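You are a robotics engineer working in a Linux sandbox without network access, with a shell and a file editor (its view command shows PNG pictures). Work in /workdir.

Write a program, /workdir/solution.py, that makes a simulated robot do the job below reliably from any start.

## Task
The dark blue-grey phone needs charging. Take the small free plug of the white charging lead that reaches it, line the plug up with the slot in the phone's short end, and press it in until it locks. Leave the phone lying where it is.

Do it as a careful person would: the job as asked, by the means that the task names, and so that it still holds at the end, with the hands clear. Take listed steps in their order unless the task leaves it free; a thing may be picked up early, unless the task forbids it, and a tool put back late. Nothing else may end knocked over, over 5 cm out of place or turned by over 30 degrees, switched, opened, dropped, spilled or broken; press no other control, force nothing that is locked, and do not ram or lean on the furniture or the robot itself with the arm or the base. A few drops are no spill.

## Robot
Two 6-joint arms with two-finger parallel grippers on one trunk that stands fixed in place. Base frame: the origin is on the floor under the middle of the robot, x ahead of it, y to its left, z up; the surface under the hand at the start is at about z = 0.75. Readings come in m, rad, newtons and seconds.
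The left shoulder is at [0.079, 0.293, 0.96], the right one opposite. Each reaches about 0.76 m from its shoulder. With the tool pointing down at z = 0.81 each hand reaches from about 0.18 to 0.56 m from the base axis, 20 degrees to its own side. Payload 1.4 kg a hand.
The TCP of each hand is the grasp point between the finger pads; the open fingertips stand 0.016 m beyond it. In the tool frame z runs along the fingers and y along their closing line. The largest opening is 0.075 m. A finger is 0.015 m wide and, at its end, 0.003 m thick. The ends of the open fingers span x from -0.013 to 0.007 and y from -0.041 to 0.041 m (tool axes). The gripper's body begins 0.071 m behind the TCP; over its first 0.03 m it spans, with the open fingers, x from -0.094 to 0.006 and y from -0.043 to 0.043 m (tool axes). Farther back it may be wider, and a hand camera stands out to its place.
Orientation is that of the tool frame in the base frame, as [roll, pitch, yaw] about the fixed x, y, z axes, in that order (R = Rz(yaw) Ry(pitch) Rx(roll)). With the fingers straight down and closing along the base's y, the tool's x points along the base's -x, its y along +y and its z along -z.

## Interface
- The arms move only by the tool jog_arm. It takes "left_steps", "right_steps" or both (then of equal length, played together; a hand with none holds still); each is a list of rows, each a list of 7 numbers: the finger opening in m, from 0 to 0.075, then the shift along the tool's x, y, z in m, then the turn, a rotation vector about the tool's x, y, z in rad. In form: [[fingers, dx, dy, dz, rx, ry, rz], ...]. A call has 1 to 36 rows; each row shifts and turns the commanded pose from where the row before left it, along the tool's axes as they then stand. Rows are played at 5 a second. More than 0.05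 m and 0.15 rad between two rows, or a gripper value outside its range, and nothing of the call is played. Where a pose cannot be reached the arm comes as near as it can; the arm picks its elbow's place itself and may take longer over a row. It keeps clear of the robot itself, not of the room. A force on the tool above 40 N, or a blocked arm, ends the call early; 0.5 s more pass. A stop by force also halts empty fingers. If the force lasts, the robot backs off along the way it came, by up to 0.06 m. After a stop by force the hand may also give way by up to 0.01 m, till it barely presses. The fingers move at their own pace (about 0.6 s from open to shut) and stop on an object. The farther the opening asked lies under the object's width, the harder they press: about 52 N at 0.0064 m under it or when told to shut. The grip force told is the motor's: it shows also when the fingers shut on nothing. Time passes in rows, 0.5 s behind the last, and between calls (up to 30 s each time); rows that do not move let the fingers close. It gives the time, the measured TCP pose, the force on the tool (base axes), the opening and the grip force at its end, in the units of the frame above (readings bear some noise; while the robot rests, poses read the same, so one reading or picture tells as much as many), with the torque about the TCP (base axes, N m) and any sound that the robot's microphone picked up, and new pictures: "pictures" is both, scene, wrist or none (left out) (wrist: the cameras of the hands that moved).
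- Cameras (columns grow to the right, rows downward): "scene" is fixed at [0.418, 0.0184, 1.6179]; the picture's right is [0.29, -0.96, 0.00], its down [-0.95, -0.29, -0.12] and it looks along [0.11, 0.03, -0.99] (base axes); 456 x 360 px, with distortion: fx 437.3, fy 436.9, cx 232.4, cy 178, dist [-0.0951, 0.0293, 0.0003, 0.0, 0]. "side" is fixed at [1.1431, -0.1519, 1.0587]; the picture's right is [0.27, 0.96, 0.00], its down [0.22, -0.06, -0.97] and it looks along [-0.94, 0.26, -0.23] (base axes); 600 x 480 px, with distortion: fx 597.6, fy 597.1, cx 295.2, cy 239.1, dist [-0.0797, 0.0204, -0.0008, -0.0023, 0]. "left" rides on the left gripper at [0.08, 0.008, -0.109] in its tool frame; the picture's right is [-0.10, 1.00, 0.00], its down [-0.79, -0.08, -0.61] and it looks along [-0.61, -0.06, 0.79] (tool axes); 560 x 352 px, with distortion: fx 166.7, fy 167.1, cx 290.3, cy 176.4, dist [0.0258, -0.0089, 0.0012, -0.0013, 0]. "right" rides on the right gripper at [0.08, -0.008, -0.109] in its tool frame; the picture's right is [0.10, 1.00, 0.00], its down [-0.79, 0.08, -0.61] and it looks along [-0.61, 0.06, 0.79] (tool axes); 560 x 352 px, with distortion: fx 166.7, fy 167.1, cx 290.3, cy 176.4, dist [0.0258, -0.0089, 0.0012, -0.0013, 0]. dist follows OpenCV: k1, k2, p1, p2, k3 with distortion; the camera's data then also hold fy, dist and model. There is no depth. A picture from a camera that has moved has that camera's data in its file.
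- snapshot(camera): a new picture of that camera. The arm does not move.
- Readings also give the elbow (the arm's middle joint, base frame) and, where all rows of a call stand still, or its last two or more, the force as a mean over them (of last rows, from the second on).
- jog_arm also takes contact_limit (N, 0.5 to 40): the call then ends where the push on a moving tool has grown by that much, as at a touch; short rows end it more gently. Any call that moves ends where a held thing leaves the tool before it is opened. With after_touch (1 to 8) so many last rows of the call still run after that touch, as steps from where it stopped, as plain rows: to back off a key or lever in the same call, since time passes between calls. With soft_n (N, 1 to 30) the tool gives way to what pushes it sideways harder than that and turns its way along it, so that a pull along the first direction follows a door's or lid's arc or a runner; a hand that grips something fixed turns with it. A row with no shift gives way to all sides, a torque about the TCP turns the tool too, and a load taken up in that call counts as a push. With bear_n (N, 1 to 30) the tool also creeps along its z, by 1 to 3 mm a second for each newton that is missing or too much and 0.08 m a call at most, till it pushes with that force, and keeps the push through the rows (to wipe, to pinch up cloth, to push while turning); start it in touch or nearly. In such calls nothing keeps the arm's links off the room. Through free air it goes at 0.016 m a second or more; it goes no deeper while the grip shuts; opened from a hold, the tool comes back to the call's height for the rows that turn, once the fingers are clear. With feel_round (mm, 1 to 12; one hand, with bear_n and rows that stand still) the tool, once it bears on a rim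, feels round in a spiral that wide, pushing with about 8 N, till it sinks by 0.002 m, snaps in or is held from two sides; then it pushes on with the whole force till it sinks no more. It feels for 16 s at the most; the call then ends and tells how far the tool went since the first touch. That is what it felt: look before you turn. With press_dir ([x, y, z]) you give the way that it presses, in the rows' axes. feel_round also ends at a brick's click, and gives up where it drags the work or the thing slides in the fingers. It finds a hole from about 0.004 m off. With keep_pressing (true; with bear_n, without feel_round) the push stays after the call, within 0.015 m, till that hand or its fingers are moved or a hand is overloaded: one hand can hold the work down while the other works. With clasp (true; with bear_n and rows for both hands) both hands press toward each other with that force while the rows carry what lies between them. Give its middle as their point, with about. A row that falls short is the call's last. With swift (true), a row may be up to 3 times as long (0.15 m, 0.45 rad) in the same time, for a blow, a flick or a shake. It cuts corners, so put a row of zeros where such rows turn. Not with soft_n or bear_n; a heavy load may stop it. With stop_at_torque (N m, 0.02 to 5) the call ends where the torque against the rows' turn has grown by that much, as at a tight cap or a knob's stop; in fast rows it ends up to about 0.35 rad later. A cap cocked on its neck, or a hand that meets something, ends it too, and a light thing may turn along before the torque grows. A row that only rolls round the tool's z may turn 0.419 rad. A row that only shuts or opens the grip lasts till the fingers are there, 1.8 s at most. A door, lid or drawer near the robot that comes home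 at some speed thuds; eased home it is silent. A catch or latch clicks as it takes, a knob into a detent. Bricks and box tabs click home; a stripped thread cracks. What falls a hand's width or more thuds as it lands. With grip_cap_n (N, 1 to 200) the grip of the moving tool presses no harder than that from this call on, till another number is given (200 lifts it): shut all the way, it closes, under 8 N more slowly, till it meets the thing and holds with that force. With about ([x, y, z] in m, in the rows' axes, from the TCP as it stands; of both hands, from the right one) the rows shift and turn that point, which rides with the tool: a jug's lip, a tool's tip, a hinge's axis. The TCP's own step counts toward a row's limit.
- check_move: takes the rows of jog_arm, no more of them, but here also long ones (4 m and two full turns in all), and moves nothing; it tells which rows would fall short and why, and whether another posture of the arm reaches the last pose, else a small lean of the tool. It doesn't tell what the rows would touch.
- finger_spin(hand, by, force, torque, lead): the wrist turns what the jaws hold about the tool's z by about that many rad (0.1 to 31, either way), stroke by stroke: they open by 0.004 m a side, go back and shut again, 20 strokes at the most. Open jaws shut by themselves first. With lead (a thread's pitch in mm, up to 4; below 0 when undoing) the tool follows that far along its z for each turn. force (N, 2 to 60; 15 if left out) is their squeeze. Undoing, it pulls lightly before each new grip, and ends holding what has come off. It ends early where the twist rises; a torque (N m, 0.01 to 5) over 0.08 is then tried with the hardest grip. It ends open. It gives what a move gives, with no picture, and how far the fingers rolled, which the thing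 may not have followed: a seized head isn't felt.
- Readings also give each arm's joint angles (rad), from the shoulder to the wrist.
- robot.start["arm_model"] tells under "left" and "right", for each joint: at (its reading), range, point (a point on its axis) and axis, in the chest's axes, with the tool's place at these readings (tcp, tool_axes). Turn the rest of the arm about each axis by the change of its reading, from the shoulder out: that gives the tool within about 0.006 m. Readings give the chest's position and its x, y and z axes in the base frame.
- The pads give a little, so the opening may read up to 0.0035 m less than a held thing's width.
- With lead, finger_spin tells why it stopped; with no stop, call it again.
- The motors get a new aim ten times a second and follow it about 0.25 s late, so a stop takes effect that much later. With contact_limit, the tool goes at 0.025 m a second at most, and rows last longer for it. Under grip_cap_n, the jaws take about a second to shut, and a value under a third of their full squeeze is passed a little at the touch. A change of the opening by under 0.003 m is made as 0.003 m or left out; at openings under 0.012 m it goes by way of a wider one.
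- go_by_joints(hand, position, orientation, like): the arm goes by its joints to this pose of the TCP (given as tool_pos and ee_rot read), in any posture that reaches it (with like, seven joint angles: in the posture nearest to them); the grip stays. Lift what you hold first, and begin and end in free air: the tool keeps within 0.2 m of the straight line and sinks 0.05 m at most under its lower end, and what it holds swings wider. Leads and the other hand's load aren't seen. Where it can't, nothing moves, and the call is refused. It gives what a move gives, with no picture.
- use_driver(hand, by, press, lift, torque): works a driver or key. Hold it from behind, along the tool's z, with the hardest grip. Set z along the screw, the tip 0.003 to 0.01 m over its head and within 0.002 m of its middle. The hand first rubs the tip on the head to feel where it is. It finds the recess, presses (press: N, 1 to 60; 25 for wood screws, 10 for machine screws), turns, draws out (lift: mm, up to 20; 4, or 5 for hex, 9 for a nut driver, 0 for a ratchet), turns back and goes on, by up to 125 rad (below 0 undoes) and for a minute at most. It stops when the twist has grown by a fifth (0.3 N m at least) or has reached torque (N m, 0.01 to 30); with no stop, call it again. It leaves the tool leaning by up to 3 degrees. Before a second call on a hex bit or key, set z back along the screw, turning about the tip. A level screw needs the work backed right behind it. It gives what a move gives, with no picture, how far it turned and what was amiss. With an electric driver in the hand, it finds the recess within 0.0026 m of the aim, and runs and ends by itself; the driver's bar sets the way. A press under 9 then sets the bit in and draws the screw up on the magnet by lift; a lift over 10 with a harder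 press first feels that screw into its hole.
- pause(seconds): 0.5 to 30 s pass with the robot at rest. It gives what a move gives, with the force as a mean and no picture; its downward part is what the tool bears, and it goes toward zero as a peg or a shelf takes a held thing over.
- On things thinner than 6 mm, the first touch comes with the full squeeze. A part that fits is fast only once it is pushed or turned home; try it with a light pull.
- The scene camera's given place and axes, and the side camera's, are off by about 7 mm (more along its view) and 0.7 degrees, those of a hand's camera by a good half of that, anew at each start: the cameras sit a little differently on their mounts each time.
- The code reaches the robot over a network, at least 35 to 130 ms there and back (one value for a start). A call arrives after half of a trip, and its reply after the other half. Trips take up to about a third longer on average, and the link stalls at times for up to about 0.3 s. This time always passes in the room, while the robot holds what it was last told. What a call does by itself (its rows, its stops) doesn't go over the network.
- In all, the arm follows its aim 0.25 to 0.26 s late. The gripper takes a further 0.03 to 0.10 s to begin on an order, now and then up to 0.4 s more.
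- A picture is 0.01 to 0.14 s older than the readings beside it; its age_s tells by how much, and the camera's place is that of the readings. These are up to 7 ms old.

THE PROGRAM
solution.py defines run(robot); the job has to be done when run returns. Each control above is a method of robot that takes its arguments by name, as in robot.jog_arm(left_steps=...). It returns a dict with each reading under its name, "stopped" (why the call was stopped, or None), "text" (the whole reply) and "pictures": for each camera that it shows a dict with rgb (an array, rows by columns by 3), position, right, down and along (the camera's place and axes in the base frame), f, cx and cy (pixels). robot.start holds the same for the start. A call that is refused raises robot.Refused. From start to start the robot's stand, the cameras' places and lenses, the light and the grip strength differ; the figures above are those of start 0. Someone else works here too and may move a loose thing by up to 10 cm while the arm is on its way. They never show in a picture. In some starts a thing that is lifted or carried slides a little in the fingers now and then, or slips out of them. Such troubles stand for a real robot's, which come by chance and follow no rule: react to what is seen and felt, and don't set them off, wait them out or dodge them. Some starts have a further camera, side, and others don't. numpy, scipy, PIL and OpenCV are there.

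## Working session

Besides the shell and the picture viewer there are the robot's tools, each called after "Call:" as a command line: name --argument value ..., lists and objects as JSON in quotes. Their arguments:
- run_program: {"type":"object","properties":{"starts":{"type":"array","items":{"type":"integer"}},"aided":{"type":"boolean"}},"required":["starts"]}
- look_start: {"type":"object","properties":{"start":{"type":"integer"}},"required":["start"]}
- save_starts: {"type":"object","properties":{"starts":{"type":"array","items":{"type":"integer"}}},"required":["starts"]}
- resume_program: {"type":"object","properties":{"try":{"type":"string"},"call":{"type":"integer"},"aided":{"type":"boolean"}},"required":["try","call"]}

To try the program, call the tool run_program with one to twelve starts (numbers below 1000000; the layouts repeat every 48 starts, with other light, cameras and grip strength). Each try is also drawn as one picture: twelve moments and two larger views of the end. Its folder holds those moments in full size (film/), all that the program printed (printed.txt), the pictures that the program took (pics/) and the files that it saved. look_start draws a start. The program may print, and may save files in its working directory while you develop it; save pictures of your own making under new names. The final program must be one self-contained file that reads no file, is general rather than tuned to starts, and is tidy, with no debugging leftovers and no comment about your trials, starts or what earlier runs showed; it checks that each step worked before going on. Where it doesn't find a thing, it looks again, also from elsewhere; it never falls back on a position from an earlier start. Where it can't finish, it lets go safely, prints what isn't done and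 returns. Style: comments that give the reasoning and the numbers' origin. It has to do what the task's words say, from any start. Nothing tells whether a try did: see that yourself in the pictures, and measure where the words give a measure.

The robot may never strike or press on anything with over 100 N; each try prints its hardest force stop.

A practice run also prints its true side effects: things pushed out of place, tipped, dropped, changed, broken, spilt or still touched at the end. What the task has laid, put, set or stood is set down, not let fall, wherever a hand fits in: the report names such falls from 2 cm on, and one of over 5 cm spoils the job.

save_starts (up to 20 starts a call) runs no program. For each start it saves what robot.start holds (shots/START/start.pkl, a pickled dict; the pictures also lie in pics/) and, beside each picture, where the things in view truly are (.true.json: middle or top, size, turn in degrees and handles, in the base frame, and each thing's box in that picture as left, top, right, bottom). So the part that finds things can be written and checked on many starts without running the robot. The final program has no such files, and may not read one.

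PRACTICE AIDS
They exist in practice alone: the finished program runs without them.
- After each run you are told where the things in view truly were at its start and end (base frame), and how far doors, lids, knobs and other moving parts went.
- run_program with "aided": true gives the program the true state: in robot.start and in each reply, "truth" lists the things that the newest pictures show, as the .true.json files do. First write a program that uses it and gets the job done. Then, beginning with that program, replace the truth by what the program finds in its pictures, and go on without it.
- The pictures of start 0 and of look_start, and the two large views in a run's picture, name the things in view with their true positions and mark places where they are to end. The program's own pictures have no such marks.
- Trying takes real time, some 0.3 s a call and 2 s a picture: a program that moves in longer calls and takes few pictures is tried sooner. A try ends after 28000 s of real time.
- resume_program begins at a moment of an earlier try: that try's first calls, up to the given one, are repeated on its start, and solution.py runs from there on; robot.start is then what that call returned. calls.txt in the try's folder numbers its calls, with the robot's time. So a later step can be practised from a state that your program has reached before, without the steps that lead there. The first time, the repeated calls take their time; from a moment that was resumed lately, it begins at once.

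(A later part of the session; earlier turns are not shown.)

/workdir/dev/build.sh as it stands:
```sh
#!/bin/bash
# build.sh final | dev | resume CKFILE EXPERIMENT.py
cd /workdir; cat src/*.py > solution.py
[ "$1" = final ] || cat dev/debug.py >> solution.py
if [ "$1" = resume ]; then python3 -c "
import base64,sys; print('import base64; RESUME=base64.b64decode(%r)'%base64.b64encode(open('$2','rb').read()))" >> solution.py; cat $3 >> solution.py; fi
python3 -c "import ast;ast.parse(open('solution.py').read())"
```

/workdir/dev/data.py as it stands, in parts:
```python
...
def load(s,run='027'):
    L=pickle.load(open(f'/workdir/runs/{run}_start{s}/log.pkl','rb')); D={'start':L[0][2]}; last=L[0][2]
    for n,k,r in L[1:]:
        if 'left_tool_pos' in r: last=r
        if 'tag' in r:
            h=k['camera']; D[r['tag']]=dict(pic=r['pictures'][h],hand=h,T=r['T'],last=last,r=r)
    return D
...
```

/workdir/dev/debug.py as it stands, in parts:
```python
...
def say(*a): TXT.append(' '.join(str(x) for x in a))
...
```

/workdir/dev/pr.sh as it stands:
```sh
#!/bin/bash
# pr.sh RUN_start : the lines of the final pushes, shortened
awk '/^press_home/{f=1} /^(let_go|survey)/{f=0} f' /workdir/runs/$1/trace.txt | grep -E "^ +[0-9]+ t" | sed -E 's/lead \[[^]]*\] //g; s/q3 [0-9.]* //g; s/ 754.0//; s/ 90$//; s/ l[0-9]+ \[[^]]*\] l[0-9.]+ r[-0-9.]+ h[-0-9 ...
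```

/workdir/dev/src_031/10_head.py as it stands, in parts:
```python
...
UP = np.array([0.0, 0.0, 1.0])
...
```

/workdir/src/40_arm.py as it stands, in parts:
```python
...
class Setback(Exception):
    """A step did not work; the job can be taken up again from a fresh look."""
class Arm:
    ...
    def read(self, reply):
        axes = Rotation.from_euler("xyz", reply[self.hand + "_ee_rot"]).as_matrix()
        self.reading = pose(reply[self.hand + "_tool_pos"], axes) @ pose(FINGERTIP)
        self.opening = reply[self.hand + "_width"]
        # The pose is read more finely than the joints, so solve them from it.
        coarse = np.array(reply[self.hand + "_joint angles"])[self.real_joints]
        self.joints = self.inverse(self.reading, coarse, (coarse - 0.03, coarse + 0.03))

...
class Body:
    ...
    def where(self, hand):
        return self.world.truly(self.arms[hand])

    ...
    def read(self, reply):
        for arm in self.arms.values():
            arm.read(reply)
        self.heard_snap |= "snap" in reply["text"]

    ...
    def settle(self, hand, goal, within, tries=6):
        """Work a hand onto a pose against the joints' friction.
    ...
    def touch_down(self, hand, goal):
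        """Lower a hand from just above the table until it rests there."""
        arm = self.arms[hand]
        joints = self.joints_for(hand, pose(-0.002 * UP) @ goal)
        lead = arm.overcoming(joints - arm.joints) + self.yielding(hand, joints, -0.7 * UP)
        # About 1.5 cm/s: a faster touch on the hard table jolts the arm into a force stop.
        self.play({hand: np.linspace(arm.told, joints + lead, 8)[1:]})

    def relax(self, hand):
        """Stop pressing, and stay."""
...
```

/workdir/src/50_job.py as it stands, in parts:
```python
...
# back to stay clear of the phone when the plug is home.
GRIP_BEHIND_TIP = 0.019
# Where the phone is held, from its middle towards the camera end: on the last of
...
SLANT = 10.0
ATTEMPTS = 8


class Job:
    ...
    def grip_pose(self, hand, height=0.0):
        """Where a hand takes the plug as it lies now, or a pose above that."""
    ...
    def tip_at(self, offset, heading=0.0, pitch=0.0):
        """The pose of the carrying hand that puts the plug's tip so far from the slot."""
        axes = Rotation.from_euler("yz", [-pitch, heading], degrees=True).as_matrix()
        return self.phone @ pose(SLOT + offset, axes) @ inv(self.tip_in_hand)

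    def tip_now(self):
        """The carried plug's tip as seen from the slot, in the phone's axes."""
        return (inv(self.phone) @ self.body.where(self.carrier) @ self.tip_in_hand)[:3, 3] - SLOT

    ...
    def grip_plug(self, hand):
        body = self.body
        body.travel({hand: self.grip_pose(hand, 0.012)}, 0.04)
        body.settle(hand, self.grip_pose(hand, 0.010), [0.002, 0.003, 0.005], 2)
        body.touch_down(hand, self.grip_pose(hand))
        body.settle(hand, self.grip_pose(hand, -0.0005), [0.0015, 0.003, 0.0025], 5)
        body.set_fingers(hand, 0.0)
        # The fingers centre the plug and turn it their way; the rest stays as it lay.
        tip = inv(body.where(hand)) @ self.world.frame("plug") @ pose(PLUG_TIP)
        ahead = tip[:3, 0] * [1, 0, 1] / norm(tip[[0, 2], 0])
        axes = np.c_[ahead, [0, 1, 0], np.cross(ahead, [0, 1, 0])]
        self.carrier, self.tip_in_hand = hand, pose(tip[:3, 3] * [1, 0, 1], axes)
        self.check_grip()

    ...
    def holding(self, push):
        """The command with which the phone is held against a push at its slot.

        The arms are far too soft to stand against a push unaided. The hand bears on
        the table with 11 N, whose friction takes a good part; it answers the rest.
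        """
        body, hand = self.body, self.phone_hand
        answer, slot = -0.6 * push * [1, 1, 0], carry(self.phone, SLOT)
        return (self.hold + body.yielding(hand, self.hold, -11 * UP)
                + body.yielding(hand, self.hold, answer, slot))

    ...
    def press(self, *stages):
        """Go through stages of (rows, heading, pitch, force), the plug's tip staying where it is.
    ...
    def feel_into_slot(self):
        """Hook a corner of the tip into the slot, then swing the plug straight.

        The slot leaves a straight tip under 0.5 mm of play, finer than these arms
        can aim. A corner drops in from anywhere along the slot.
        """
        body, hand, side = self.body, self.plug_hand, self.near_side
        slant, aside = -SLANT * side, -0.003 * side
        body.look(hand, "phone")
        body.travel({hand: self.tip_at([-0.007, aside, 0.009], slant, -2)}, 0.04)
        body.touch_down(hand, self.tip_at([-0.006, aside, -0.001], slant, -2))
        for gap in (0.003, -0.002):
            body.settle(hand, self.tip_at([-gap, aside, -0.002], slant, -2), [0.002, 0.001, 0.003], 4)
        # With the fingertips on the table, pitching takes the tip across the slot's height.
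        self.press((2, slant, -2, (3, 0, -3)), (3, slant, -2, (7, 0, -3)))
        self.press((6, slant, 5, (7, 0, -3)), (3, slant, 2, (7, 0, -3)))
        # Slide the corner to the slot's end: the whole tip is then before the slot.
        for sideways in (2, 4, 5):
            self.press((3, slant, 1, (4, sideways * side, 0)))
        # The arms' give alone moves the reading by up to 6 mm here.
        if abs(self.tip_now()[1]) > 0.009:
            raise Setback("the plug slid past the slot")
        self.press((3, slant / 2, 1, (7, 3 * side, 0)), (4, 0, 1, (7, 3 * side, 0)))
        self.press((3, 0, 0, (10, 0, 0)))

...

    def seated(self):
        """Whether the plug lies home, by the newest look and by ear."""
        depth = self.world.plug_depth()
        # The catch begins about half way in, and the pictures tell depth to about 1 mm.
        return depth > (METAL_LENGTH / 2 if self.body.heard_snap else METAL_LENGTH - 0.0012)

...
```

```bash
cd /workdir; cat > dev/x1.py <<'E'
def experiment(job):
    try:
        for n,f in ((8,18),(2,20),(2,22),(2,24),(2,26),(2,28)):
            say('press_home',f); job.press((n,0,0,(f,0,0)))
    except Setback as e: say(e)
E
dev/build.sh resume runs/034_start7/ck_066_press_home.pkl dev/x1.py
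```

```text
(no output)
```

Call:
resume_program --try "034_start7" --call 66 --aided true

```text
start 7: the program ran to its end; ended at 104 s after 5 calls; force stops 0; side effects: phone is still touched; phone lead plug is still touched; picture: runs/035_start7/film.png
truly, at the start (base frame, m): phone lead plug middle [0.64, 0.08, 0.753], turned -90.0 degrees; phone middle [0.58, 0.013, 0.754], turned 180.0 degrees; storage box lid middle [0.737, 0.366, 0.827], turned to 182.3 degrees (shut 0.0, open 182.0)
truly, at the end (base frame, m): phone lead plug middle [0.578, -0.061, 0.756], turned 0.0 degrees; phone middle [0.579, 0.024, 0.755], turned 180.0 degrees; phone lead middle [0.875, -0.166, 0.755]; storage box lid middle [0.737, 0.366, 0.827], turned to 182.3 degrees (shut 0.0, open 182.0); ink pad middle [0.584, -0.448, 0.757], turned -94.0 degrees; ink pad lid middle [0.66, -0.453, 0.753], turned to 179.5 degrees (shut 0.0, open 180.0); rubber stamp middle [0.8, -0.43, 0.789], turned -82.0 degrees
truly, parts that move: storage box lid turns from 0 (shut) to 182 (open) degrees: 182.3 at the start, 182.3 to 182.3 on the way, 182.3 at the end; ink pad lid turns from 0 (shut) to 180 (open) degrees: 179.5 at the start, 179.5 to 179.5 on the way, 179.5 at the end
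```

```bash
cd /workdir; d=$(ls runs | tail -1); echo $d; dev/pr.sh $d 300
```

```text
035_start7
   67 t99 L d59 F[2.6 8.0 10.6] r11 [-70.1 5.0 4.8] l45.8 r-0.0 h0.5 d111 F[1.4 -16.4 -0.4] w10.8 tip [18.4 5.1 2.5] T tip [3.5 0.3 -0.2] y1 p0 ph [579.0 15.0] 0
   68 t101 L d66 F[-7.9 12.5 10.5] r5 [-63.1 5.9 5.4] l46.1 r0.1 h0.8 d124 F[2.9 -18.5 -0.8] w10.8 tip [25.3 6.1 3.3] T tip [4.5 0.3 -0.2] y1 p0 ph [579.0 20.0] 0
   69 t103 L d72 F[-4.3 13.4 11.0] r5 [-58.9 5.4 6.0] l46.2 r0.3 h0.4 d140 F[-3.7 -22.3 -2.0] w10.8 tip [29.6 5.5 3.9] T tip [4.5 0.0 0.8] y0 p0 ph [579.0 23.0 755.0] 0
   70 t103 L d77 F[6.0 12.5 10.7] r5 [-57.7 5.4 5.8] l46.4 r0.5 h0.4 d156 F[-13.2 -25.4 -0.1] w10.8 tip [30.7 5.5 3.7] T tip [4.5 1.0 -0.2] y0 p0 ph [580.0 24.0] 0 90 right hand out of reach, approached as far as the arm can: row 1 (row 1: the arm would meet the other arm; short by 0.003 m and 0.0 r
   71 t104 L d89 F[-1.7 2.6 2.0] r5 [-67.9 4.1 4.7] l43.1 r0.1 h-0.5 d179 F[-8.3 -3.1 0.3] w10.8 tip [20.7 3.9 1.7] T tip [4.5 1.0 1.2] y0 p-2 ph [579.0 24.0 755.0] 0 90 STOP 1 (left hand): the arm was blocked (hand on something outside); the commanded pose is now the measured one
```

```bash
cd /workdir; cat > dev/tr.sh <<'E'
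#!/bin/bash
# tr.sh RUN_start FROM TO : short lines
awk -v a=$2 -v b=$3 '/^ +[0-9]+ /{n=$1} n>=a && n<=b' /workdir/runs/$1/trace.txt | grep -vE "^(raise_hand|settle|touch_down|press |seated)| pause | snapshot " | sed -E 's/lead \[[^]]*\] //g; s/q3 [0-9.]* //g; s/ 754.0//; s/ 90$//; s/ l[0-9]+ \[[^]]*\] l[0-9.]+ r[-0-9.]+ h[-0-9.]+ (d[0-9]+) (F\[[^]]*\]) w[0-9.]+ r/ L \2 r/; s/stopped in row/STOP/' | cut -c1-${4:-200}
E
chmod +x dev/tr.sh; dev/tr.sh 034_start7 26 39; dev/tr.sh 034_start7 53 67
```

```text
      fit phone_outline 1.00 1.00 depth -inf L[-10.0 2.4 -10.3][0.2 4.9 -0.7] R[-11.4 -4.2 3.1][-1.7 -2.1 2.1] ph [572.6 10.4] 90.1 plug [501.7 -33.8][32.1 3.2]
      fit plug_outline 0.98 0.98 depth -inf L[-9.6 2.1 -10.3][0.2 4.9 -0.8] R[-11.8 -3.8 3.4][-1.8 -2.0 1.7] ph [572.8 10.1] 90.0 plug [501.6 -34.3][31.8 4.0]
     -> False
grip_plug right
   28 t45 r5 [-46.0 76.3 9.2] l47.5 r0.1 h-58.2 d7 F[-0.2 0.2 2.3] w36.0 T tip [36.7 57.0 1.0] y-58 p4 ph [580.0 13.0] 0
   29 t46 r1 [-46.6 74.2 8.5] l48.0 r0.3 h-58.1 d5 F[-0.2 0.9 2.6] w36.0 T tip [36.7 57.0 1.0] y-58 p4 ph [580.0 13.0] 0
   30 t48 r7 [-47.8 74.5 1.7] l47.7 r0.3 h-58.3 d12 F[-10.5 -6.3 9.4] w35.9 T tip [36.7 57.0 1.0] y-58 p4 ph [580.0 13.0] 0
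   31 t48 r1 [-45.1 73.3 2.1] l47.8 r0.1 h-58.4 d10 F[-6.9 -4.8 7.6] w36.0 T tip [36.7 57.0 1.0] y-58 p4 ph [580.0 13.0] 0
   32 t49 r1 [-43.9 69.9 2.5] l49.0 r0.0 h-58.5 d16 F[0.2 -0.6 5.5] w36.0 T tip [36.7 57.0 1.0] y-58 p4 ph [580.0 13.0] 0
   33 t50 r1 [-43.6 70.3 2.1] l49.0 r0.1 h-58.2 d21 F[-1.4 -1.4 6.1] w35.9 T tip [36.7 57.0 1.0] y-58 p4 ph [580.0 13.0] 0
   34 t51 r1 [-43.8 70.2 2.2] l48.8 r-0.1 h-57.8 d24 F[-3.3 -1.6 3.8] w36.0 T tip [36.7 57.0 1.0] y-58 p4 ph [580.0 13.0] 0
   35 t52 r1 [-43.7 70.3 2.3] l48.7 r-0.0 h-58.4 d26 F[-0.4 -0.9 3.3] w36.0 T tip [36.7 57.0 1.0] y-58 p4 ph [580.0 13.0] 0
   36 t53 r4 [-43.9 70.4 2.2] l48.7 r-0.0 h-58.3 d25 F[-1.6 -2.5 3.6] w10.8 T tip [35.7 56.0 0.7] y-58 p3 ph [580.0 13.0] 0
carry_plug
   37 t54 r3 [-44.7 72.3 31.2] l47.8 r-0.0 h-58.2 d10 F[-0.6 -0.4 -3.3] w10.8 tip [36.4 59.3 29.5] T tip [33.7 59.0 28.4] y-58 p2 ph [580.0 13.0] 0
   38 t58 r14 [-112.8 4.8 30.5] l44.5 r0.7 h-10.3 d3 F[-10.0 0.3 1.2] w10.8 tip [-24.6 2.1 27.9] T tip [-26.8 -1.1 28.5] y-11 p-1 ph [580.0 13.0] 0
hold_phone
   39 t61 l12 [65.2 18.5 67.8] l43.9 r0.0 h-179.9 d6 F[-2.5 0.5 -0.1] w74.7 tip [-24.6 2.1 27.9] T tip [-26.8 -1.1 28.5] y-11 p-1 ph [580.0 13.0] 0
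   53 t80 r1 [-92.2 -4.0 2.6] l42.8 r-0.2 h-10.2 d3 F[1.9 -1.1 0.0] w10.8 tip [-3.9 -6.8 -0.5] T tip [-8.8 -8.9 -1.1] y-10 p-3 ph [580.0 13.0] 0
   54 t80 r1 [-89.4 -3.4 2.8] l42.8 r-0.5 h-10.1 d5 F[4.1 0.3 0.4] w10.8 tip [-1.1 -6.1 -0.3] T tip [-4.7 -7.6 -1.1] y-9 p-3 ph [580.0 13.0] 0
   55 t81 r1 [-91.0 0.6 2.7] l42.7 r0.3 h-9.7 d7 F[-3.2 0.0 -1.4] w10.8 tip [-2.7 -2.1 -0.4] T tip [-4.7 -2.6 -1.1] y-9 p-3 ph [580.0 13.0] 0
   56 t82 r1 [-87.9 1.6 3.2] l42.6 r0.5 h-9.9 d6 F[9.2 0.0 -1.9] w10.8 tip [0.4 -1.1 0.1] T tip [-4.7 -2.6 -1.1] y-9 p-3 ph [580.0 13.0] 0
   57 t83 r1 [-87.1 -0.2 4.3] l42.8 r0.1 h-10.0 d5 F[6.2 0.1 -0.9] w10.8 tip [1.2 -2.9 1.2] T tip [-3.7 -3.6 -0.1] y-9 p-3 ph [580.0 13.0] 0
   58 t84 r1 [-85.7 -1.5 3.2] l42.8 r-0.4 h-10.4 d4 F[12.0 2.1 -2.0] w10.8 tip [2.5 -4.3 0.1] T tip [-1.8 -5.9 -1.1] y-10 p-3 ph [580.0 13.0] 0
   59 t85 r1 [-84.6 -0.9 3.2] l42.8 r0.1 h-10.0 d8 F[2.7 -0.5 -0.1] w10.8 tip [3.7 -3.6 0.2] T tip [-0.7 -4.6 -0.1] y-9 p-3 ph [580.0 13.0] 0
   60 t86 L F[-2.7 2.9 10.7] r5 [-82.1 0.3 3.2] l43.2 r0.2 h-9.6 d38 F[1.8 -5.9 2.1] w10.8 tip [6.2 -2.3 0.3] T tip [-0.7 -4.6 -1.1] y-9 p-3 ph [580.0 13.0] 0
   61 t89 L F[-0.6 2.3 10.6] r9 [-81.1 0.4 2.4] l47.2 r0.3 h-10.0 d38 F[-6.8 -8.0 2.3] w10.8 tip [7.1 -2.3 0.6] T tip [0.2 -4.9 0.1] y-10 p1 ph [580.0 13.0] 0
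   62 t90 L F[-0.7 1.3 10.1] r3 [-81.3 2.6 3.0] l46.1 r1.1 h-9.8 d32 F[0.0 -5.5 0.8] w10.8 tip [7.0 -0.0 0.9] T tip [0.3 -3.6 -0.2] y-9 p0 ph [579.0 13.0] 0
   63 t91 L F[8.9 -0.4 9.7] r3 [-80.8 4.6 2.9] l46.4 r0.8 h-9.7 d44 F[10.6 -2.5 0.8] w10.8 tip [7.4 1.9 0.8] T tip [0.3 -1.6 0.1] y-9 p1 ph [580.0 13.0] 0
   64 t92 L F[-7.5 2.8 9.8] r3 [-80.4 6.6 2.6] l46.5 r0.9 h-9.9 d51 F[8.1 -4.9 -0.8] w10.8 tip [7.8 3.9 0.6] T tip [1.3 -1.6 0.1] y-9 p1 ph [579.0 13.0] 0
   65 t95 L F[-1.8 2.8 10.0] r10 [-79.2 4.3 3.3] l44.7 r0.1 h-0.1 d52 F[-3.9 -6.8 0.7] w10.8 tip [9.3 4.3 0.8] T tip [0.5 -1.0 0.5] y0 p-1 ph [579.0 14.0] 0
   66 t97 L F[-1.7 5.0 10.2] r6 [-77.2 4.3 4.1] l44.8 r0.3 h-0.0 d63 F[7.4 -9.5 -0.1] w10.8 tip [11.3 4.3 1.6] T tip [1.5 0.0 0.5] y0 p-1 ph [579.0 14.0] 0
press_home
   67 t100 L F[-4.5 10.5 10.5] r15 [-68.4 5.4 5.4] l45.9 r-0.2 h0.7 d122 F[-3.6 -17.7 -2.7] w10.8 tip [20.0 5.6 3.2] T tip [3.5 0.3 -0.5] y1 p-1 ph [579.0 16.0] 0
```

```bash
cd /workdir
dev/build.sh resume runs/034_start8/ck_098_press_home.pkl dev/x1.py
```

```text
(no output)
```

Call:
resume_program --try "034_start8" --call 98 --aided true

```text
start 8: the program ran to its end; ended at 152 s after 6 calls; force stops 0; side effects: phone is still touched; phone lead plug is still touched; picture: runs/036_start8/film.png
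truly, at the start (base frame, m): phone lead plug middle [0.54, 0.08, 0.753], turned -90.0 degrees; phone middle [0.48, 0.013, 0.754], turned 180.0 degrees; ink pad middle [0.484, -0.448, 0.757], turned -94.0 degrees; memo note middle [0.508, 0.693, 0.75], its own corners [[0.488, 0.643, 0.75], [0.558, 0.674, 0.75], [0.527, 0.743, 0.75], [0.457, 0.713, 0.75]], 100% lying open; storage box lid middle [0.637, 0.366, 0.827], turned to 182.3 degrees (shut 0.0, open 182.0); storage box middle [0.628, 0.511, 0.798], turned -87.0 degrees; gel pen middle [0.539, 0.708, 0.755], turned 113.0 degrees
truly, at the end (base frame, m): phone lead plug middle [0.477, -0.064, 0.755], turned 0.0 degrees; phone middle [0.477, 0.022, 0.754], turned -180.0 degrees; storage box lid middle [0.637, 0.366, 0.827], turned to 182.3 degrees (shut 0.0, open 182.0); phone lead middle [0.807, -0.163, 0.755]; ink pad middle [0.484, -0.448, 0.757], turned -94.0 degrees; ink pad lid middle [0.56, -0.453, 0.753], turned to 179.5 degrees (shut 0.0, open 180.0); rubber stamp middle [0.7, -0.43, 0.789], turned -82.0 degrees
truly, parts that move: storage box lid turns from 0 (shut) to 182 (open) degrees: 182.3 at the start, 182.3 to 182.3 on the way, 182.3 at the end; ink pad lid turns from 0 (shut) to 180 (open) degrees: 179.5 at the start, 179.5 to 179.5 on the way, 179.5 at the end
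```

```bash
cd /workdir; d=$(ls runs | tail -1); echo $d; dev/pr.sh $d 300; dev/tr.sh 034_start8 33 45
```

```text
036_start8
   99 t147 L d43 F[-1.8 11.0 10.8] r8 [-83.4 4.1 4.3] l43.7 r-0.1 h0.7 d99 F[-4.8 -17.1 -0.7] w10.8 tip [9.1 4.3 3.9] T tip [2.5 0.0 0.2] y0 p-2 ph [477.0 16.0] 0
  100 t148 L d46 F[-3.1 12.6 11.4] r2 [-81.8 4.8 4.9] l43.8 r0.0 h0.2 d112 F[0.8 -19.9 -0.8] w10.8 tip [10.7 4.9 4.5] T tip [2.5 0.0 0.2] y0 p-2 ph [477.0 17.0] 0
  101 t149 L d50 F[0.0 14.3 11.4] r2 [-80.8 5.3 5.0] l43.9 r0.0 h0.4 d124 F[1.5 -21.8 -2.0] w10.8 tip [11.8 5.4 4.6] T tip [2.5 0.0 0.2] y0 p-2 ph [477.0 17.0] 0
  102 t150 L d55 F[-3.7 17.2 10.9] r2 [-77.7 5.9 5.3] l44.0 r0.1 h0.6 d134 F[-0.9 -23.3 -1.5] w10.8 tip [14.8 6.1 5.0] T tip [3.5 -1.0 0.2] y0 p-2 ph [476.0 19.0] 0
  103 t151 L d61 F[-2.5 18.1 11.8] r2 [-75.7 6.5 5.6] l44.3 r0.2 h0.4 d146 F[8.3 -24.0 0.1] w10.8 tip [16.9 6.7 5.4] T tip [2.5 -1.0 0.2] y0 p-2 ph [476.0 21.0] 0
  104 t152 L d66 F[-0.7 18.1 12.5] r2 [-73.9 6.2 5.5] l44.1 r0.1 h0.5 d158 F[-0.8 -28.4 -0.7] w10.8 tip [18.6 6.4 5.2] T tip [3.5 0.0 0.2] y0 p-2 ph [477.0 22.0] 0
   33 t52 r1 [-93.0 -3.0 2.1] l43.1 r-0.2 h-10.3 d22 F[2.8 -2.1 5.7] w10.8 tip [-3.4 -6.0 1.3] T tip [-0.8 -8.1 -0.2] y-11 p0 ph [479.0 11.0] 0
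   34 t53 r1 [-93.0 -2.9 1.9] l43.1 r-0.2 h-10.3 d22 F[2.8 -2.8 6.1] w10.8 tip [-3.4 -5.9 1.1] T tip [-0.8 -8.1 -0.2] y-11 p0 ph [479.0 11.0] 0
   35 t54 r1 [-92.9 -2.9 2.0] l42.7 r-0.1 h-10.9 d23 F[2.6 -4.5 6.9] w10.8 tip [-3.3 -6.1 1.1] T tip [-0.9 -8.4 -0.5] y-12 p-1 ph [479.0 11.0] 0
   36 t54 r1 [-92.5 -3.5 2.1] l42.3 r0.0 h-10.7 d16 F[-1.3 -4.7 6.3] w10.8 tip [-2.9 -6.6 1.1] T tip [-0.9 -8.4 -0.5] y-12 p-1 ph [479.0 11.0] 0
   37 t55 r1 [-92.5 -3.0 2.3] l42.4 r0.1 h-10.8 d20 F[4.3 -4.2 5.4] w10.8 tip [-2.9 -6.1 1.3] T tip [-0.9 -8.4 -0.5] y-12 p-1 ph [479.0 11.0] 0
   38 t56 r1 [-92.6 -2.8 2.2] l42.6 r-0.4 h-10.8 d23 F[5.5 -3.4 6.0] w10.8 tip [-3.0 -5.9 1.3] T tip [-0.9 -8.4 -0.5] y-12 p-1 ph [479.0 11.0] 0
   39 t58 L F[0.0 3.5 9.2] r5 [-91.5 -0.2 2.1] l42.6 r0.2 h-9.7 d30 F[-1.6 -5.4 4.6] w10.8 tip [-1.9 -3.1 1.2] T tip [-0.8 -7.1 -0.5] y-11 p-1 ph [478.0 11.0] 0
   40 t60 L F[-0.5 4.0 10.3] r9 [-91.2 0.0 2.0] l47.5 r0.2 h-9.8 d30 F[-1.5 -7.3 2.5] w10.8 tip [-1.8 -2.8 2.5] T tip [0.2 -6.1 1.0] y-11 p4 ph [479.0 11.0 755.0] 0
   41 t61 L F[-3.3 2.6 11.6] r3 [-91.1 2.9 2.0] l46.2 r0.8 h-9.6 d26 F[2.0 -3.9 0.1] w10.8 tip [-1.7 0.0 2.1] T tip [-0.8 -4.1 0.7] y-11 p3 ph [478.0 12.0 755.0] 0
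   42 t62 L F[-2.7 1.7 11.7] r3 [-91.0 4.2 1.9] l46.2 r0.9 h-9.5 d40 F[7.8 -4.3 -0.9] w10.8 tip [-1.6 1.4 2.1] T tip [-0.8 -3.1 0.7] y-11 p3 ph [478.0 12.0 755.0] 0
   43 t64 L F[-3.9 2.3 11.3] r3 [-90.9 5.8 2.0] l46.2 r0.8 h-9.6 d47 F[11.2 -3.8 -0.9] w10.8 tip [-1.5 2.9 2.1] T tip [0.2 -1.1 0.7] y-11 p3 ph [479.0 12.0 755.0] 0
   44 t66 L F[-1.8 3.8 11.1] r7 [-91.0 2.7 3.2] l44.9 r-0.2 h-0.4 d45 F[-2.0 -6.1 -1.1] w10.8 tip [-1.2 2.6 3.0] T tip [-0.5 -1.6 0.1] y-2 p1 ph [478.0 12.0 755.0] 0
   45 t67 L F[-1.3 6.3 10.8] r3 [-89.7 1.4 3.5] l44.9 r-0.5 h0.3 d55 F[-1.7 -9.0 -1.4] w10.8 tip [0.1 1.6 3.3] T tip [-0.5 -1.3 0.1] y-1 p1 ph [478.0 12.0] 0
press_home
```

```bash
cd /workdir; cat > dev/x1.py <<'E'
def experiment(job):
    try:
        for n,h,p,f in [(8,0,0,15)]+[(2,0,p,15) for p in (1,2,3,4,5,6,3)]+[(2,0,p,20) for p in (3,4,5,6,3)]:
            say('press_home',f); job.press((n,h,p,(f,0,0)))
            if job.body.heard_snap: break
    except Setback as e: say(e)
E
dev/build.sh resume runs/034_start8/ck_098_press_home.pkl dev/x1.py
```

```text
(no output)
```

Call:
resume_program --try "034_start8" --call 98 --aided true

```text
start 8: the program ran to its end; ended at 157 s after 11 calls; force stops 0; side effects: phone is still touched; phone lead plug is still touched; picture: runs/037_start8/film.png
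truly, at the start (base frame, m): phone lead plug middle [0.54, 0.08, 0.753], turned -90.0 degrees; phone middle [0.48, 0.013, 0.754], turned 180.0 degrees; ink pad middle [0.484, -0.448, 0.757], turned -94.0 degrees; memo note middle [0.508, 0.693, 0.75], its own corners [[0.488, 0.643, 0.75], [0.558, 0.674, 0.75], [0.527, 0.743, 0.75], [0.457, 0.713, 0.75]], 100% lying open; storage box lid middle [0.637, 0.366, 0.827], turned to 182.3 degrees (shut 0.0, open 182.0); storage box middle [0.628, 0.511, 0.798], turned -87.0 degrees; gel pen middle [0.539, 0.708, 0.755], turned 113.0 degrees
truly, at the end (base frame, m): phone lead plug middle [0.477, -0.064, 0.754], turned 0.0 degrees; phone middle [0.476, 0.019, 0.754], turned -180.0 degrees; storage box lid middle [0.637, 0.366, 0.827], turned to 182.3 degrees (shut 0.0, open 182.0); phone lead middle [0.807, -0.163, 0.755]; ink pad middle [0.484, -0.448, 0.757], turned -94.0 degrees; ink pad lid middle [0.56, -0.453, 0.753], turned to 179.5 degrees (shut 0.0, open 180.0); rubber stamp middle [0.7, -0.43, 0.789], turned -82.0 degrees
truly, parts that move: storage box lid turns from 0 (shut) to 182 (open) degrees: 182.3 at the start, 182.3 to 182.3 on the way, 182.3 at the end; ink pad lid turns from 0 (shut) to 180 (open) degrees: 179.5 at the start, 179.5 to 179.5 on the way, 179.5 at the end
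```

```bash
cd /workdir; d=$(ls runs | tail -1); echo $d; dev/pr.sh $d 300 | sed -E 's/L d[0-9]+ F\[[^]]*\]//'; python3 - <<'E'
import pickle,glob
L=pickle.load(open(sorted(glob.glob('/workdir/runs/037*/log.pkl'))[-1],'rb'))
print(L[-1][2]['T']['phone lead plug']); print([l[2]['right_moment'] for l in L])
E
```

```text
037_start8
   99 t147  r8 [-85.4 3.2 4.2] l43.6 r-0.3 h0.4 d84 F[-7.6 -16.0 -0.7] w10.8 tip [7.2 3.4 3.7] T tip [0.5 -1.0 0.2] y0 p-2 ph [477.0 16.0] 0
  100 t148  r2 [-84.9 3.6 4.4] l43.8 r-0.2 h0.1 d84 F[2.2 -13.8 -0.5] w10.8 tip [7.7 3.6 3.9] T tip [1.5 -1.0 0.2] y0 p-2 ph [477.0 16.0] 0
  101 t149  r2 [-84.8 3.5 4.2] l43.7 r-0.2 h0.2 d84 F[0.0 -12.5 0.3] w10.8 tip [7.7 3.5 3.8] T tip [1.5 -1.0 0.2] y0 p-2 ph [477.0 16.0] 0
  102 t150  r2 [-83.8 3.6 4.2] l44.8 r-0.3 h0.1 d82 F[0.7 -12.3 0.1] w10.8 tip [8.7 3.7 4.2] T tip [2.5 -1.0 0.5] y0 p-1 ph [477.0 16.0] 0
  103 t151  r2 [-83.7 3.5 3.9] l45.3 r-0.2 h0.3 d82 F[-1.0 -13.1 0.9] w10.8 tip [8.8 3.6 4.0] T tip [2.5 -1.0 -0.5] y0 p-1 ph [477.0 16.0] 0
  104 t152  r2 [-83.2 3.6 3.7] l46.1 r-0.3 h0.2 d81 F[2.0 -12.8 0.7] w10.8 tip [9.2 3.7 4.1] T tip [3.5 -1.0 -0.2] y0 p0 ph [477.0 16.0] 0
  105 t153  r2 [-83.3 3.6 3.2] l47.4 r-0.4 h0.1 d80 F[2.3 -13.1 1.1] w10.8 tip [9.0 3.7 4.0] T tip [3.5 -1.0 0.1] y0 p1 ph [477.0 16.0] 0
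  106 t154  r2 [-83.1 3.1 3.3] l47.0 r-0.5 h0.2 d83 F[-3.3 -15.1 -2.6] w10.8 tip [9.2 3.2 4.0] T tip [3.5 -1.0 0.1] y0 p1 ph [477.0 16.0] 0
  107 t155  r2 [-78.5 4.9 3.8] l47.3 r-0.3 h0.6 d106 F[-3.2 -17.5 -0.3] w10.8 tip [13.7 5.1 4.6] T tip [4.5 0.0 0.1] y0 p1 ph [477.0 18.0] 0
  108 t156  r2 [-78.0 5.0 3.9] l47.2 r-0.1 h0.5 d109 F[-0.3 -19.7 -0.1] w10.8 tip [14.3 5.2 4.6] T tip [4.5 0.0 0.1] y0 p1 ph [477.0 18.0] 0
  109 t157  r2 [-76.1 4.9 4.1] l47.5 r-0.3 h0.7 d106 F[3.2 -18.5 0.3] w10.8 tip [16.1 5.1 4.9] T tip [6.5 -1.0 0.1] y0 p1 ph [476.0 19.0] 0 90 heard: snap
{'name': 'phone lead plug', 'centre': [0.477, -0.064, 0.754], 'size': [0.012, 0.006, 0.033], 'yaw': 0.0, 'tilt': 91, 'foot_top_z': [0.751, 0.757]}
[[-0.07, -0.04, 0.0], [-0.38, 0.09, -0.12], [-0.43, 0.09, -0.05], [-0.45, 0.01, -0.04], [-0.5, 0.0, -0.06], [-0.47, 0.01, -0.01], [-0.49, -0.07, 0.02], [0.05, 0.0, 0.03], [-0.27, -0.03, -0.01], [-0.25, 0.15, 0.01], [-0.37, 0.0, 0.01]]
```

```bash
cd /workdir
cat > dev/entry.py <<'E'
# est vs truth of the tip at: look, first contact, end of slide, after un-yaw
import sys,glob,re
for pat in sys.argv[1:]:
  for d in sorted(glob.glob(f'/workdir/runs/{pat}*'),key=lambda d:int(d.split('start')[1])):
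    for part in open(d+'/trace.txt').read().split('\nfeel_into_slot')[1:]:
        part=re.split(r'\n(?:press_home|let_go)',part)[0]; pre,*pr=part.split('\npress ')
        def g(t,k):
            m=re.findall(r' tip \[(.*?)\] T tip \[(.*?)\] (y\S+) (p\S+)',t)
            if not m: return None
            m=m[k]; e=list(map(float,m[0].split())); T=list(map(float,m[1].split())); return e,T,m[2],m[3]
        a=g(pre,0); b=g(pre,-1)
        if not a: continue
        f=lambda v:' '.join(f'{x:4.1f}' for x in v)
        print(d.split('/')[-1].replace('_start',' '),len(re.findall(r'\n +\d+ t',pre)),'T-est',f([t-e for t,e in zip(a[1],a[0])]),a[2],a[3],'| contact est y',b[0][1],'T',f(b[1]),b[3],'|',*[f"({f(x[1])} {x[2]}{x[3]})" for x in [g(p,-1) for p in pr[1:2]+pr[-3:]] if x])
E
python3 dev/entry.py 029 031 034
```

```text
029 0 12 T-est -1.9 -2.5 -2.7 y-12 p-3 | contact est y -1.9 T -1.8 -2.6 -1.1 p-3 | ( 0.2 -1.6  0.1 y-11p1) ( 0.2 -1.6 -0.2 y-11p0) ( 1.2  0.4 -0.2 y-11p0) ( 1.2 -0.9 -0.2 y-10p0)
029 2 8 T-est -1.8 -3.4 -5.2 y-11 p-3 | contact est y -3.1 T -1.9 -5.6 -1.1 p-3 | (-0.8 -4.3  0.1 y-10p1) ( 0.4  0.8  0.5 y-6p-1) ( 1.5  0.2  0.2 y-1p-2) ( 0.5  0.3 -0.2 y-1p0)
029 3 13 T-est  1.1 -3.4 -2.1 y-12 p-4 | contact est y -1.9 T -0.9 -4.9 -1.1 p-3 | ( 0.1 -4.9  0.4 y-12p2) ( 1.2 -1.9  0.1 y-12p1) ( 1.2 -0.9 -0.2 y-12p0) ( 0.2  0.1  0.1 y-12p1)
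029 5 14 T-est  4.0 -2.7 -3.5 y-10 p-2 | contact est y -3.4 T -0.8 -5.1 -0.8 p-2 | ( 0.2 -5.1  0.4 y-11p2) ( 0.4  0.3  0.8 y-8p0) ( 0.5  0.7  0.5 y-3p-1) ( 1.5 -0.3  0.5 y-1p-1)
029 6 12 T-est -5.3 -8.5 -3.7 y-13 p-3 | contact est y -6.4 T -1.2 -9.1 -1.8 p-2 | (-1.3 -10.1 -0.6 y-10p2) ( 0.0 -5.2  0.1 y-10p1) ( 0.2 -1.2 -0.6 y-10p2) ( 0.2 -0.2 -0.3 y-10p3)
029 8 17 T-est -8.4 -7.9  0.8 y-14 p-5 | contact est y -6.1 T -1.3 -10.8 -1.6 p-5 | (-1.2 -9.9 -1.2 y-9p0) (-1.1 -7.9 -0.8 y-9p-2) (-0.9 -3.9 -1.8 y-9p-2) (-0.7  0.1 -0.2 y-9p0)
031 0 7 T-est -2.9 -1.3 -1.1 y-11 p-2 | contact est y -2.4 T -0.8 -4.9 -0.8 p-2 | ( 0.2 -5.1  0.4 y-11p2) ( 0.2  0.1  0.4 y-10p2) ( 0.5 -0.3 -0.5 y-1p-1) ( 1.5 -0.3 -0.5 y-1p-1)
031 1 10 T-est  3.2 -2.2 -0.6 y-10 p0 | contact est y -5.9 T -0.9 -9.6 -1.2 p0 | (-0.8 -10.9  1.2 y-10p5) (-0.7 -0.6  1.0 y-9p4) ( 0.5 -1.0  1.4 y0p2) ( 0.5  0.6  0.4 y0p2)
031 3 10 T-est  3.0 -2.3 -2.1 y-11 p1 | contact est y -5.0 T -1.0 -9.1 -0.9 p1 | (-1.1 -8.8  1.5 y-12p6) (-0.8  1.1  1.0 y-12p4) ( 0.5 -0.0  0.4 y-2p2) ( 0.5 -1.3  0.4 y-1p2)
031 6 10 T-est  1.5 -2.8 -3.5 y-10 p-1 | contact est y -4.1 T -0.8 -7.1 -1.5 p-1 | (-0.8 -6.9  1.0 y-10p4) ( 1.2 -0.9 -0.3 y-10p3) ( 0.5  0.0  0.1 y0p1) ( 0.5  0.0  0.1 y0p1)
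031 8 10 T-est -0.5 -0.8 -3.2 y-10 p-2 | contact est y -6.6 T -0.8 -9.1 -1.8 p-2 | (-0.8 -8.9  0.7 y-10p3) ( 0.2  0.1  0.4 y-10p2) ( 0.5  0.4 -0.2 y-2p0) ( 0.5 -0.3 -0.2 y-1p0)
034 6 10 T-est  1.5 -2.2 -0.7 y-10 p0 | contact est y -5.5 T -0.8 -7.1 -0.2 p0 | (-0.9 -7.1  1.2 y-11p5) (-0.8 -0.1  0.7 y-11p3) ( 0.5 -0.6  0.4 y-2p2) (-0.5 -0.3  0.4 y-1p2)
034 7 9 T-est -5.1 -2.0  0.4 y-10 p-3 | contact est y -3.6 T -0.7 -4.6 -0.1 p-3 | ( 0.2 -4.9  0.1 y-10p1) ( 1.3 -1.6  0.1 y-9p1) ( 0.5 -1.0  0.5 y0p-1) ( 1.5  0.0  0.5 y0p-1)
034 8 10 T-est  3.1 -1.9 -1.3 y-11 p-1 | contact est y -5.9 T -0.9 -8.4 -0.5 p-1 | ( 0.2 -6.1  1.0 y-11p4) ( 0.2 -1.1  0.7 y-11p3) (-0.5 -1.6  0.1 y-2p1) (-0.5 -1.3  0.1 y-1p1)
034 8 10 T-est -1.5 -0.9 -1.5 y-10 p-4 | contact est y -4.3 T -0.9 -5.6 -1.4 p-4 | (-0.8 -5.3  0.1 y-10p1) ( 0.3  0.7 -0.2 y-10p0) ( 0.5  0.3  0.2 y-1p-2) ( 0.5 -1.0  0.2 y0p-2)
```

```bash
cd /workdir; python3 - <<'E'
import pickle
L=pickle.load(open('runs/034_start6/log.pkl','rb')); r=L[53][2]; print([k for k in r if k not in('T','state')]); print(r['text'][-200:])
def sub(path,a,b,n=1):
    s=open(path).read(); assert s.count(a)>=1,(path,a); assert n==0 or s.count(a)==n,(path,a,s.count(a)); open(path,'w').write(s.replace(a,b))
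W='src/30_world.py'; A='src/40_arm.py'; J='src/50_job.py'
sub(J,'GRIP_BEHIND_TIP = 0.019','GRIP_BEHIND_TIP = 0.0205')
sub(A,'''        """Lower a hand from just above the table until it rests there."""''','''        """Lower a hand from just above the table until it rests there. Returns its height."""''')
sub(A,'''joints + lead, 8)[1:]})
''','''joints + lead, 8)[1:]})
        return self.where(hand)[2, 3] - goal[2, 3]
''')
sub(A,"until it rests there. Returns its height.","until it rests there.\n\n        Returns how far above the goal that is, which is the estimate's error in height.\n        ")
sub(J,'''        body.touch_down(hand, self.grip_pose(hand))
        body.settle(hand, self.grip_pose(hand, -0.0005), [0.0015, 0.003, 0.0025], 5)
''','''        height = min(body.touch_down(hand, self.grip_pose(hand)) - 0.001, 0.002)
        body.settle(hand, self.grip_pose(hand, height), [0.0015, 0.003, 0.0025], 4)
''')
sub(J,'''        slant, aside = -SLANT * side, -0.003 * side
''','''        slant, aside = -SLANT * side, -0.0015 * side
''')
s=open(J).read(); i=s.index('        body.touch_down(hand, self.tip_at([-0.006'); j=s.index('    def seated(')
s=s[:i]+'''        height = min(body.touch_down(hand, self.tip_at([-0.007, aside, -0.001], slant, -2)), 0.003)
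        for gap in (0.004, -0.001):
            goal = self.tip_at([-gap, aside, height - 0.002], slant, -2)
            body.settle(hand, goal, [0.002, 0.0012, 0.003], 3)
        # With the fingertips on the table, pitching takes the tip across the slot's height.
        self.press((2, slant, -2, (3, 0, -3)), (3, slant, -2, (7, 0, -3)))
        self.press((6, slant, 5, (7, 0, -3)), (3, slant, 2, (7, 0, -3)))
        # Slide the corner to the slot's end, nodding to break the friction: the whole
        # tip is then before the slot.
        for sideways in (2, 4, 6):
            force = (5, sideways * side, 0)
            self.press((2, slant, -1, force), (3, slant, 2, force))
        # The arms' give alone moves the reading by up to 7 mm here.
        if abs(self.tip_now()[1]) > 0.011:
            raise Setback("the plug slid past the slot")
        force = (7, 4 * side, 0)
        self.press((3, slant / 2, 1, force), (4, 0, 1, force))
        self.press((2, 0, -1, force), (3, 0, 3, force), (3, 0, 1, (10, 0, 0)))

    def press_home(self):
        """Push until the plug snaps in.

        It wedges half way unless it is straight to about a degree, which is finer than
        it can be aimed. So it is rocked through all directions near straight, under a
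        steady push, and goes deeper each time it passes the right one.
        """
        self.body.heard_snap = False
        push = (PUSH, 0, 0)
        self.press((8, 0, 2, push), (2, 0, 2, push))
        for heading in (0, 2, -2, 4, -4, 1, -1):
            for pitch in (7, -3):
                if not self.body.heard_snap:
                    self.press((8, heading, pitch, push))
        self.press((3, 0, 2, push), (8, 0, 2, (0, 0, 0)))

'''+s[j:]
open(J,'w').write(s)
sub(J,'''ATTEMPTS = 8
''','''# The plug's catch gives at about 19 N.
PUSH = 22.0
ATTEMPTS = 8
''')
sub(J,"-0.6 * push","-0.68 * push"); sub(J,"-11 * UP","-13 * UP"); sub(J,"the table with 11 N","the table with 13 N")
E
dev/build.sh dev
```

```text
['stopped', 'text', 't', 'left_tool_pos', 'left_ee_rot', 'left_wrist_force', 'left_moment', 'left_width', 'left_grip_force', 'left_joint angles', 'left_elbow', 'right_tool_pos', 'right_ee_rot', 'right_wrist_force', 'right_moment', 'right_width', 'right_grip_force', 'right_joint angles', 'right_elbow', "left joints allow a turn about the tool's z of", "right joints allow a turn about the tool's z of", 'chest position', 'chest axes', 'heard', 'truth', 'pictures']
2]
right joints allow a turn about the tool's z of: [3.491, -0.698]
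chest position: [-0.0002, -0.0001, 0.9601]
chest axes: [[1.0, 0.0, 0.0002], [0.0, 1.0, 0.0001], [-0.0002, -0.0001, 1.0]]
heard: snap
```

Call:
run_program --starts '[7,8,0,5,2,11]' --aided true

```text
start 7: the program ran to its end; ended at 191 s after 117 calls; force stops 0; side effects: none; picture: runs/038_start7/film.png
truly, at the start (base frame, m): phone lead plug middle [0.64, 0.08, 0.753], turned -90.0 degrees; phone middle [0.58, 0.013, 0.754], turned 180.0 degrees; storage box lid middle [0.737, 0.366, 0.827], turned to 182.3 degrees (shut 0.0, open 182.0)
truly, at the end (base frame, m): phone lead plug middle [0.585, -0.071, 0.754], turned 0.0 degrees; phone middle [0.584, 0.013, 0.754], turned -179.0 degrees; ink pad middle [0.584, -0.448, 0.757], turned -94.0 degrees; ink pad lid middle [0.66, -0.453, 0.753], turned to 179.5 degrees (shut 0.0, open 180.0); storage box lid middle [0.737, 0.366, 0.827], turned to 182.3 degrees (shut 0.0, open 182.0)
truly, parts that move: storage box lid turns from 0 (shut) to 182 (open) degrees: 182.3 at the start, 182.3 to 182.3 on the way, 182.3 at the end; ink pad lid turns from 0 (shut) to 180 (open) degrees: 179.5 at the start, 179.5 to 179.5 on the way, 179.5 at the end
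Setback: stopped in row 13 (right hand): the arm was blocked; the commanded pose is now the measured one
Plugged in.

start 8: the program ran to its end; ended at 203 s after 127 calls; force stops 0; side effects: none; picture: runs/038_start8/film.png
truly, at the start (base frame, m): phone lead plug middle [0.54, 0.08, 0.753], turned -90.0 degrees; phone middle [0.48, 0.013, 0.754], turned 180.0 degrees; ink pad middle [0.484, -0.448, 0.757], turned -94.0 degrees; memo note middle [0.508, 0.693, 0.75], its own corners [[0.488, 0.643, 0.75], [0.558, 0.674, 0.75], [0.527, 0.743, 0.75], [0.457, 0.713, 0.75]], 100% lying open; storage box lid middle [0.637, 0.366, 0.827], turned to 182.3 degrees (shut 0.0, open 182.0); storage box middle [0.628, 0.511, 0.798], turned -87.0 degrees; gel pen middle [0.539, 0.708, 0.755], turned 113.0 degrees
truly, at the end (base frame, m): phone lead plug middle [0.48, -0.063, 0.754], turned 2.0 degrees; phone middle [0.476, 0.02, 0.754], turned -178.0 degrees; ink pad middle [0.484, -0.448, 0.757], turned -94.0 degrees; storage box lid middle [0.637, 0.366, 0.827], turned to 182.3 degrees (shut 0.0, open 182.0); ink pad lid middle [0.56, -0.453, 0.753], turned to 179.5 degrees (shut 0.0, open 180.0); storage box middle [0.628, 0.511, 0.798], turned -87.0 degrees; rubber stamp middle [0.7, -0.43, 0.789], turned -82.0 degrees
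truly, parts that move: storage box lid turns from 0 (shut) to 182 (open) degrees: 182.3 at the start, 182.3 to 182.3 on the way, 182.3 at the end; ink pad lid turns from 0 (shut) to 180 (open) degrees: 179.5 at the start, 179.5 to 179.5 on the way, 179.5 at the end
Setback: the plug has not locked
Plugged in.

start 0: the program ran to its end; ended at 135 s after 74 calls; force stops 0; side effects: none; picture: runs/038_start0/film.png
truly, at the start (base frame, m): phone lead plug middle [0.64, 0.13, 0.753], turned -90.0 degrees; phone middle [0.58, 0.063, 0.754], turned 180.0 degrees
truly, at the end (base frame, m): phone lead plug middle [0.579, -0.017, 0.754], turned 1.0 degrees; phone middle [0.577, 0.066, 0.754], turned -179.0 degrees; ink pad middle [0.584, -0.398, 0.757], turned -94.0 degrees; ink pad lid middle [0.66, -0.403, 0.753], turned to 179.5 degrees (shut 0.0, open 180.0); storage box lid middle [0.737, 0.416, 0.827], turned to 182.3 degrees (shut 0.0, open 182.0)
truly, parts that move: ink pad lid turns from 0 (shut) to 180 (open) degrees: 179.5 at the start, 179.5 to 179.5 on the way, 179.5 at the end; storage box lid turns from 0 (shut) to 182 (open) degrees: 182.3 at the start, 182.3 to 182.3 on the way, 182.3 at the end
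Plugged in.

start 5: the program ran to its end; ended at 385 s after 226 calls; force stops 0; side effects: none; picture: runs/038_start5/film.png
truly, at the start (base frame, m): phone lead plug middle [0.64, 0.13, 0.753], turned -90.0 degrees; phone middle [0.58, 0.063, 0.754], turned 180.0 degrees; ink pad middle [0.584, -0.398, 0.757], turned -94.0 degrees
truly, at the end (base frame, m): phone lead plug middle [0.581, -0.015, 0.754], turned 4.0 degrees; phone middle [0.575, 0.068, 0.754], turned -176.0 degrees; ink pad middle [0.584, -0.398, 0.757], turned -94.0 degrees; ink pad lid middle [0.66, -0.403, 0.753], turned to 179.5 degrees (shut 0.0, open 180.0); storage box lid middle [0.737, 0.416, 0.827], turned to 182.3 degrees (shut 0.0, open 182.0)
truly, parts that move: ink pad lid turns from 0 (shut) to 180 (open) degrees: 179.5 at the start, 179.5 to 179.5 on the way, 179.5 at the end; storage box lid turns from 0 (shut) to 182 (open) degrees: 182.3 at the start, 182.3 to 182.3 on the way, 182.3 at the end
Setback: stopped in row 13 (right hand): the arm was blocked; the commanded pose is now the measured one
Setback: stopped in row 13 (right hand): the arm was blocked; the commanded pose is now the measured one
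Setback: stopped in row 13 (right hand): the arm was blocked; the commanded pose is now the measured one
Setback: stopped in row 13 (right hand): the arm was blocked; the commanded pose is now the measured one
Plugged in.

start 2: the program ran to its end; ended at 147 s after 80 calls; force stops 0; side effects: none; picture: runs/038_start2/film.png
truly, at the start (base frame, m): phone lead plug middle [0.64, 0.08, 0.753], turned -90.0 degrees; phone middle [0.58, 0.013, 0.754], turned 180.0 degrees; storage box lid middle [0.737, 0.366, 0.827], turned to 182.3 degrees (shut 0.0, open 182.0)
truly, at the end (base frame, m): phone lead plug middle [0.58, -0.068, 0.754], turned 0.0 degrees; phone middle [0.578, 0.015, 0.754], turned -179.0 degrees; ink pad middle [0.584, -0.448, 0.757], turned -94.0 degrees; ink pad lid middle [0.66, -0.453, 0.753], turned to 179.5 degrees (shut 0.0, open 180.0); storage box lid middle [0.737, 0.366, 0.827], turned to 182.3 degrees (shut 0.0, open 182.0)
truly, parts that move: storage box lid turns from 0 (shut) to 182 (open) degrees: 182.3 at the start, 182.3 to 182.3 on the way, 182.3 at the end; ink pad lid turns from 0 (shut) to 180 (open) degrees: 179.5 at the start, 179.5 to 179.5 on the way, 179.5 at the end
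Setback: stopped in row 11 (right hand): the arm was blocked; the commanded pose is now the measured one
Plugged in.

start 11: the program ran to its end; ended at 86 s after 53 calls; force stops 0; side effects: none; picture: runs/038_start11/film.png
truly, at the start (base frame, m): phone lead plug middle [0.59, 0.03, 0.753], turned -90.0 degrees; phone middle [0.53, -0.037, 0.754], turned 180.0 degrees; ink pad middle [0.534, -0.498, 0.757], turned -94.0 degrees; storage box lid middle [0.687, 0.316, 0.827], turned to 182.3 degrees (shut 0.0, open 182.0); ink pad lid middle [0.61, -0.503, 0.753], turned to 179.5 degrees (shut 0.0, open 180.0)
truly, at the end (base frame, m): phone lead plug middle [0.53, -0.119, 0.754], turned 0.0 degrees; phone middle [0.529, -0.035, 0.754], turned -179.0 degrees; ink pad middle [0.534, -0.498, 0.757], turned -94.0 degrees; storage box lid middle [0.687, 0.316, 0.827], turned to 182.3 degrees (shut 0.0, open 182.0); ink pad lid middle [0.61, -0.503, 0.753], turned to 179.5 degrees (shut 0.0, open 180.0); storage box middle [0.678, 0.461, 0.798], turned -87.0 degrees
truly, parts that move: storage box lid turns from 0 (shut) to 182 (open) degrees: 182.3 at the start, 182.3 to 182.3 on the way, 182.3 at the end; ink pad lid turns from 0 (shut) to 180 (open) degrees: 179.5 at the start, 179.5 to 179.5 on the way, 179.5 at the end
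Plugged in.
```

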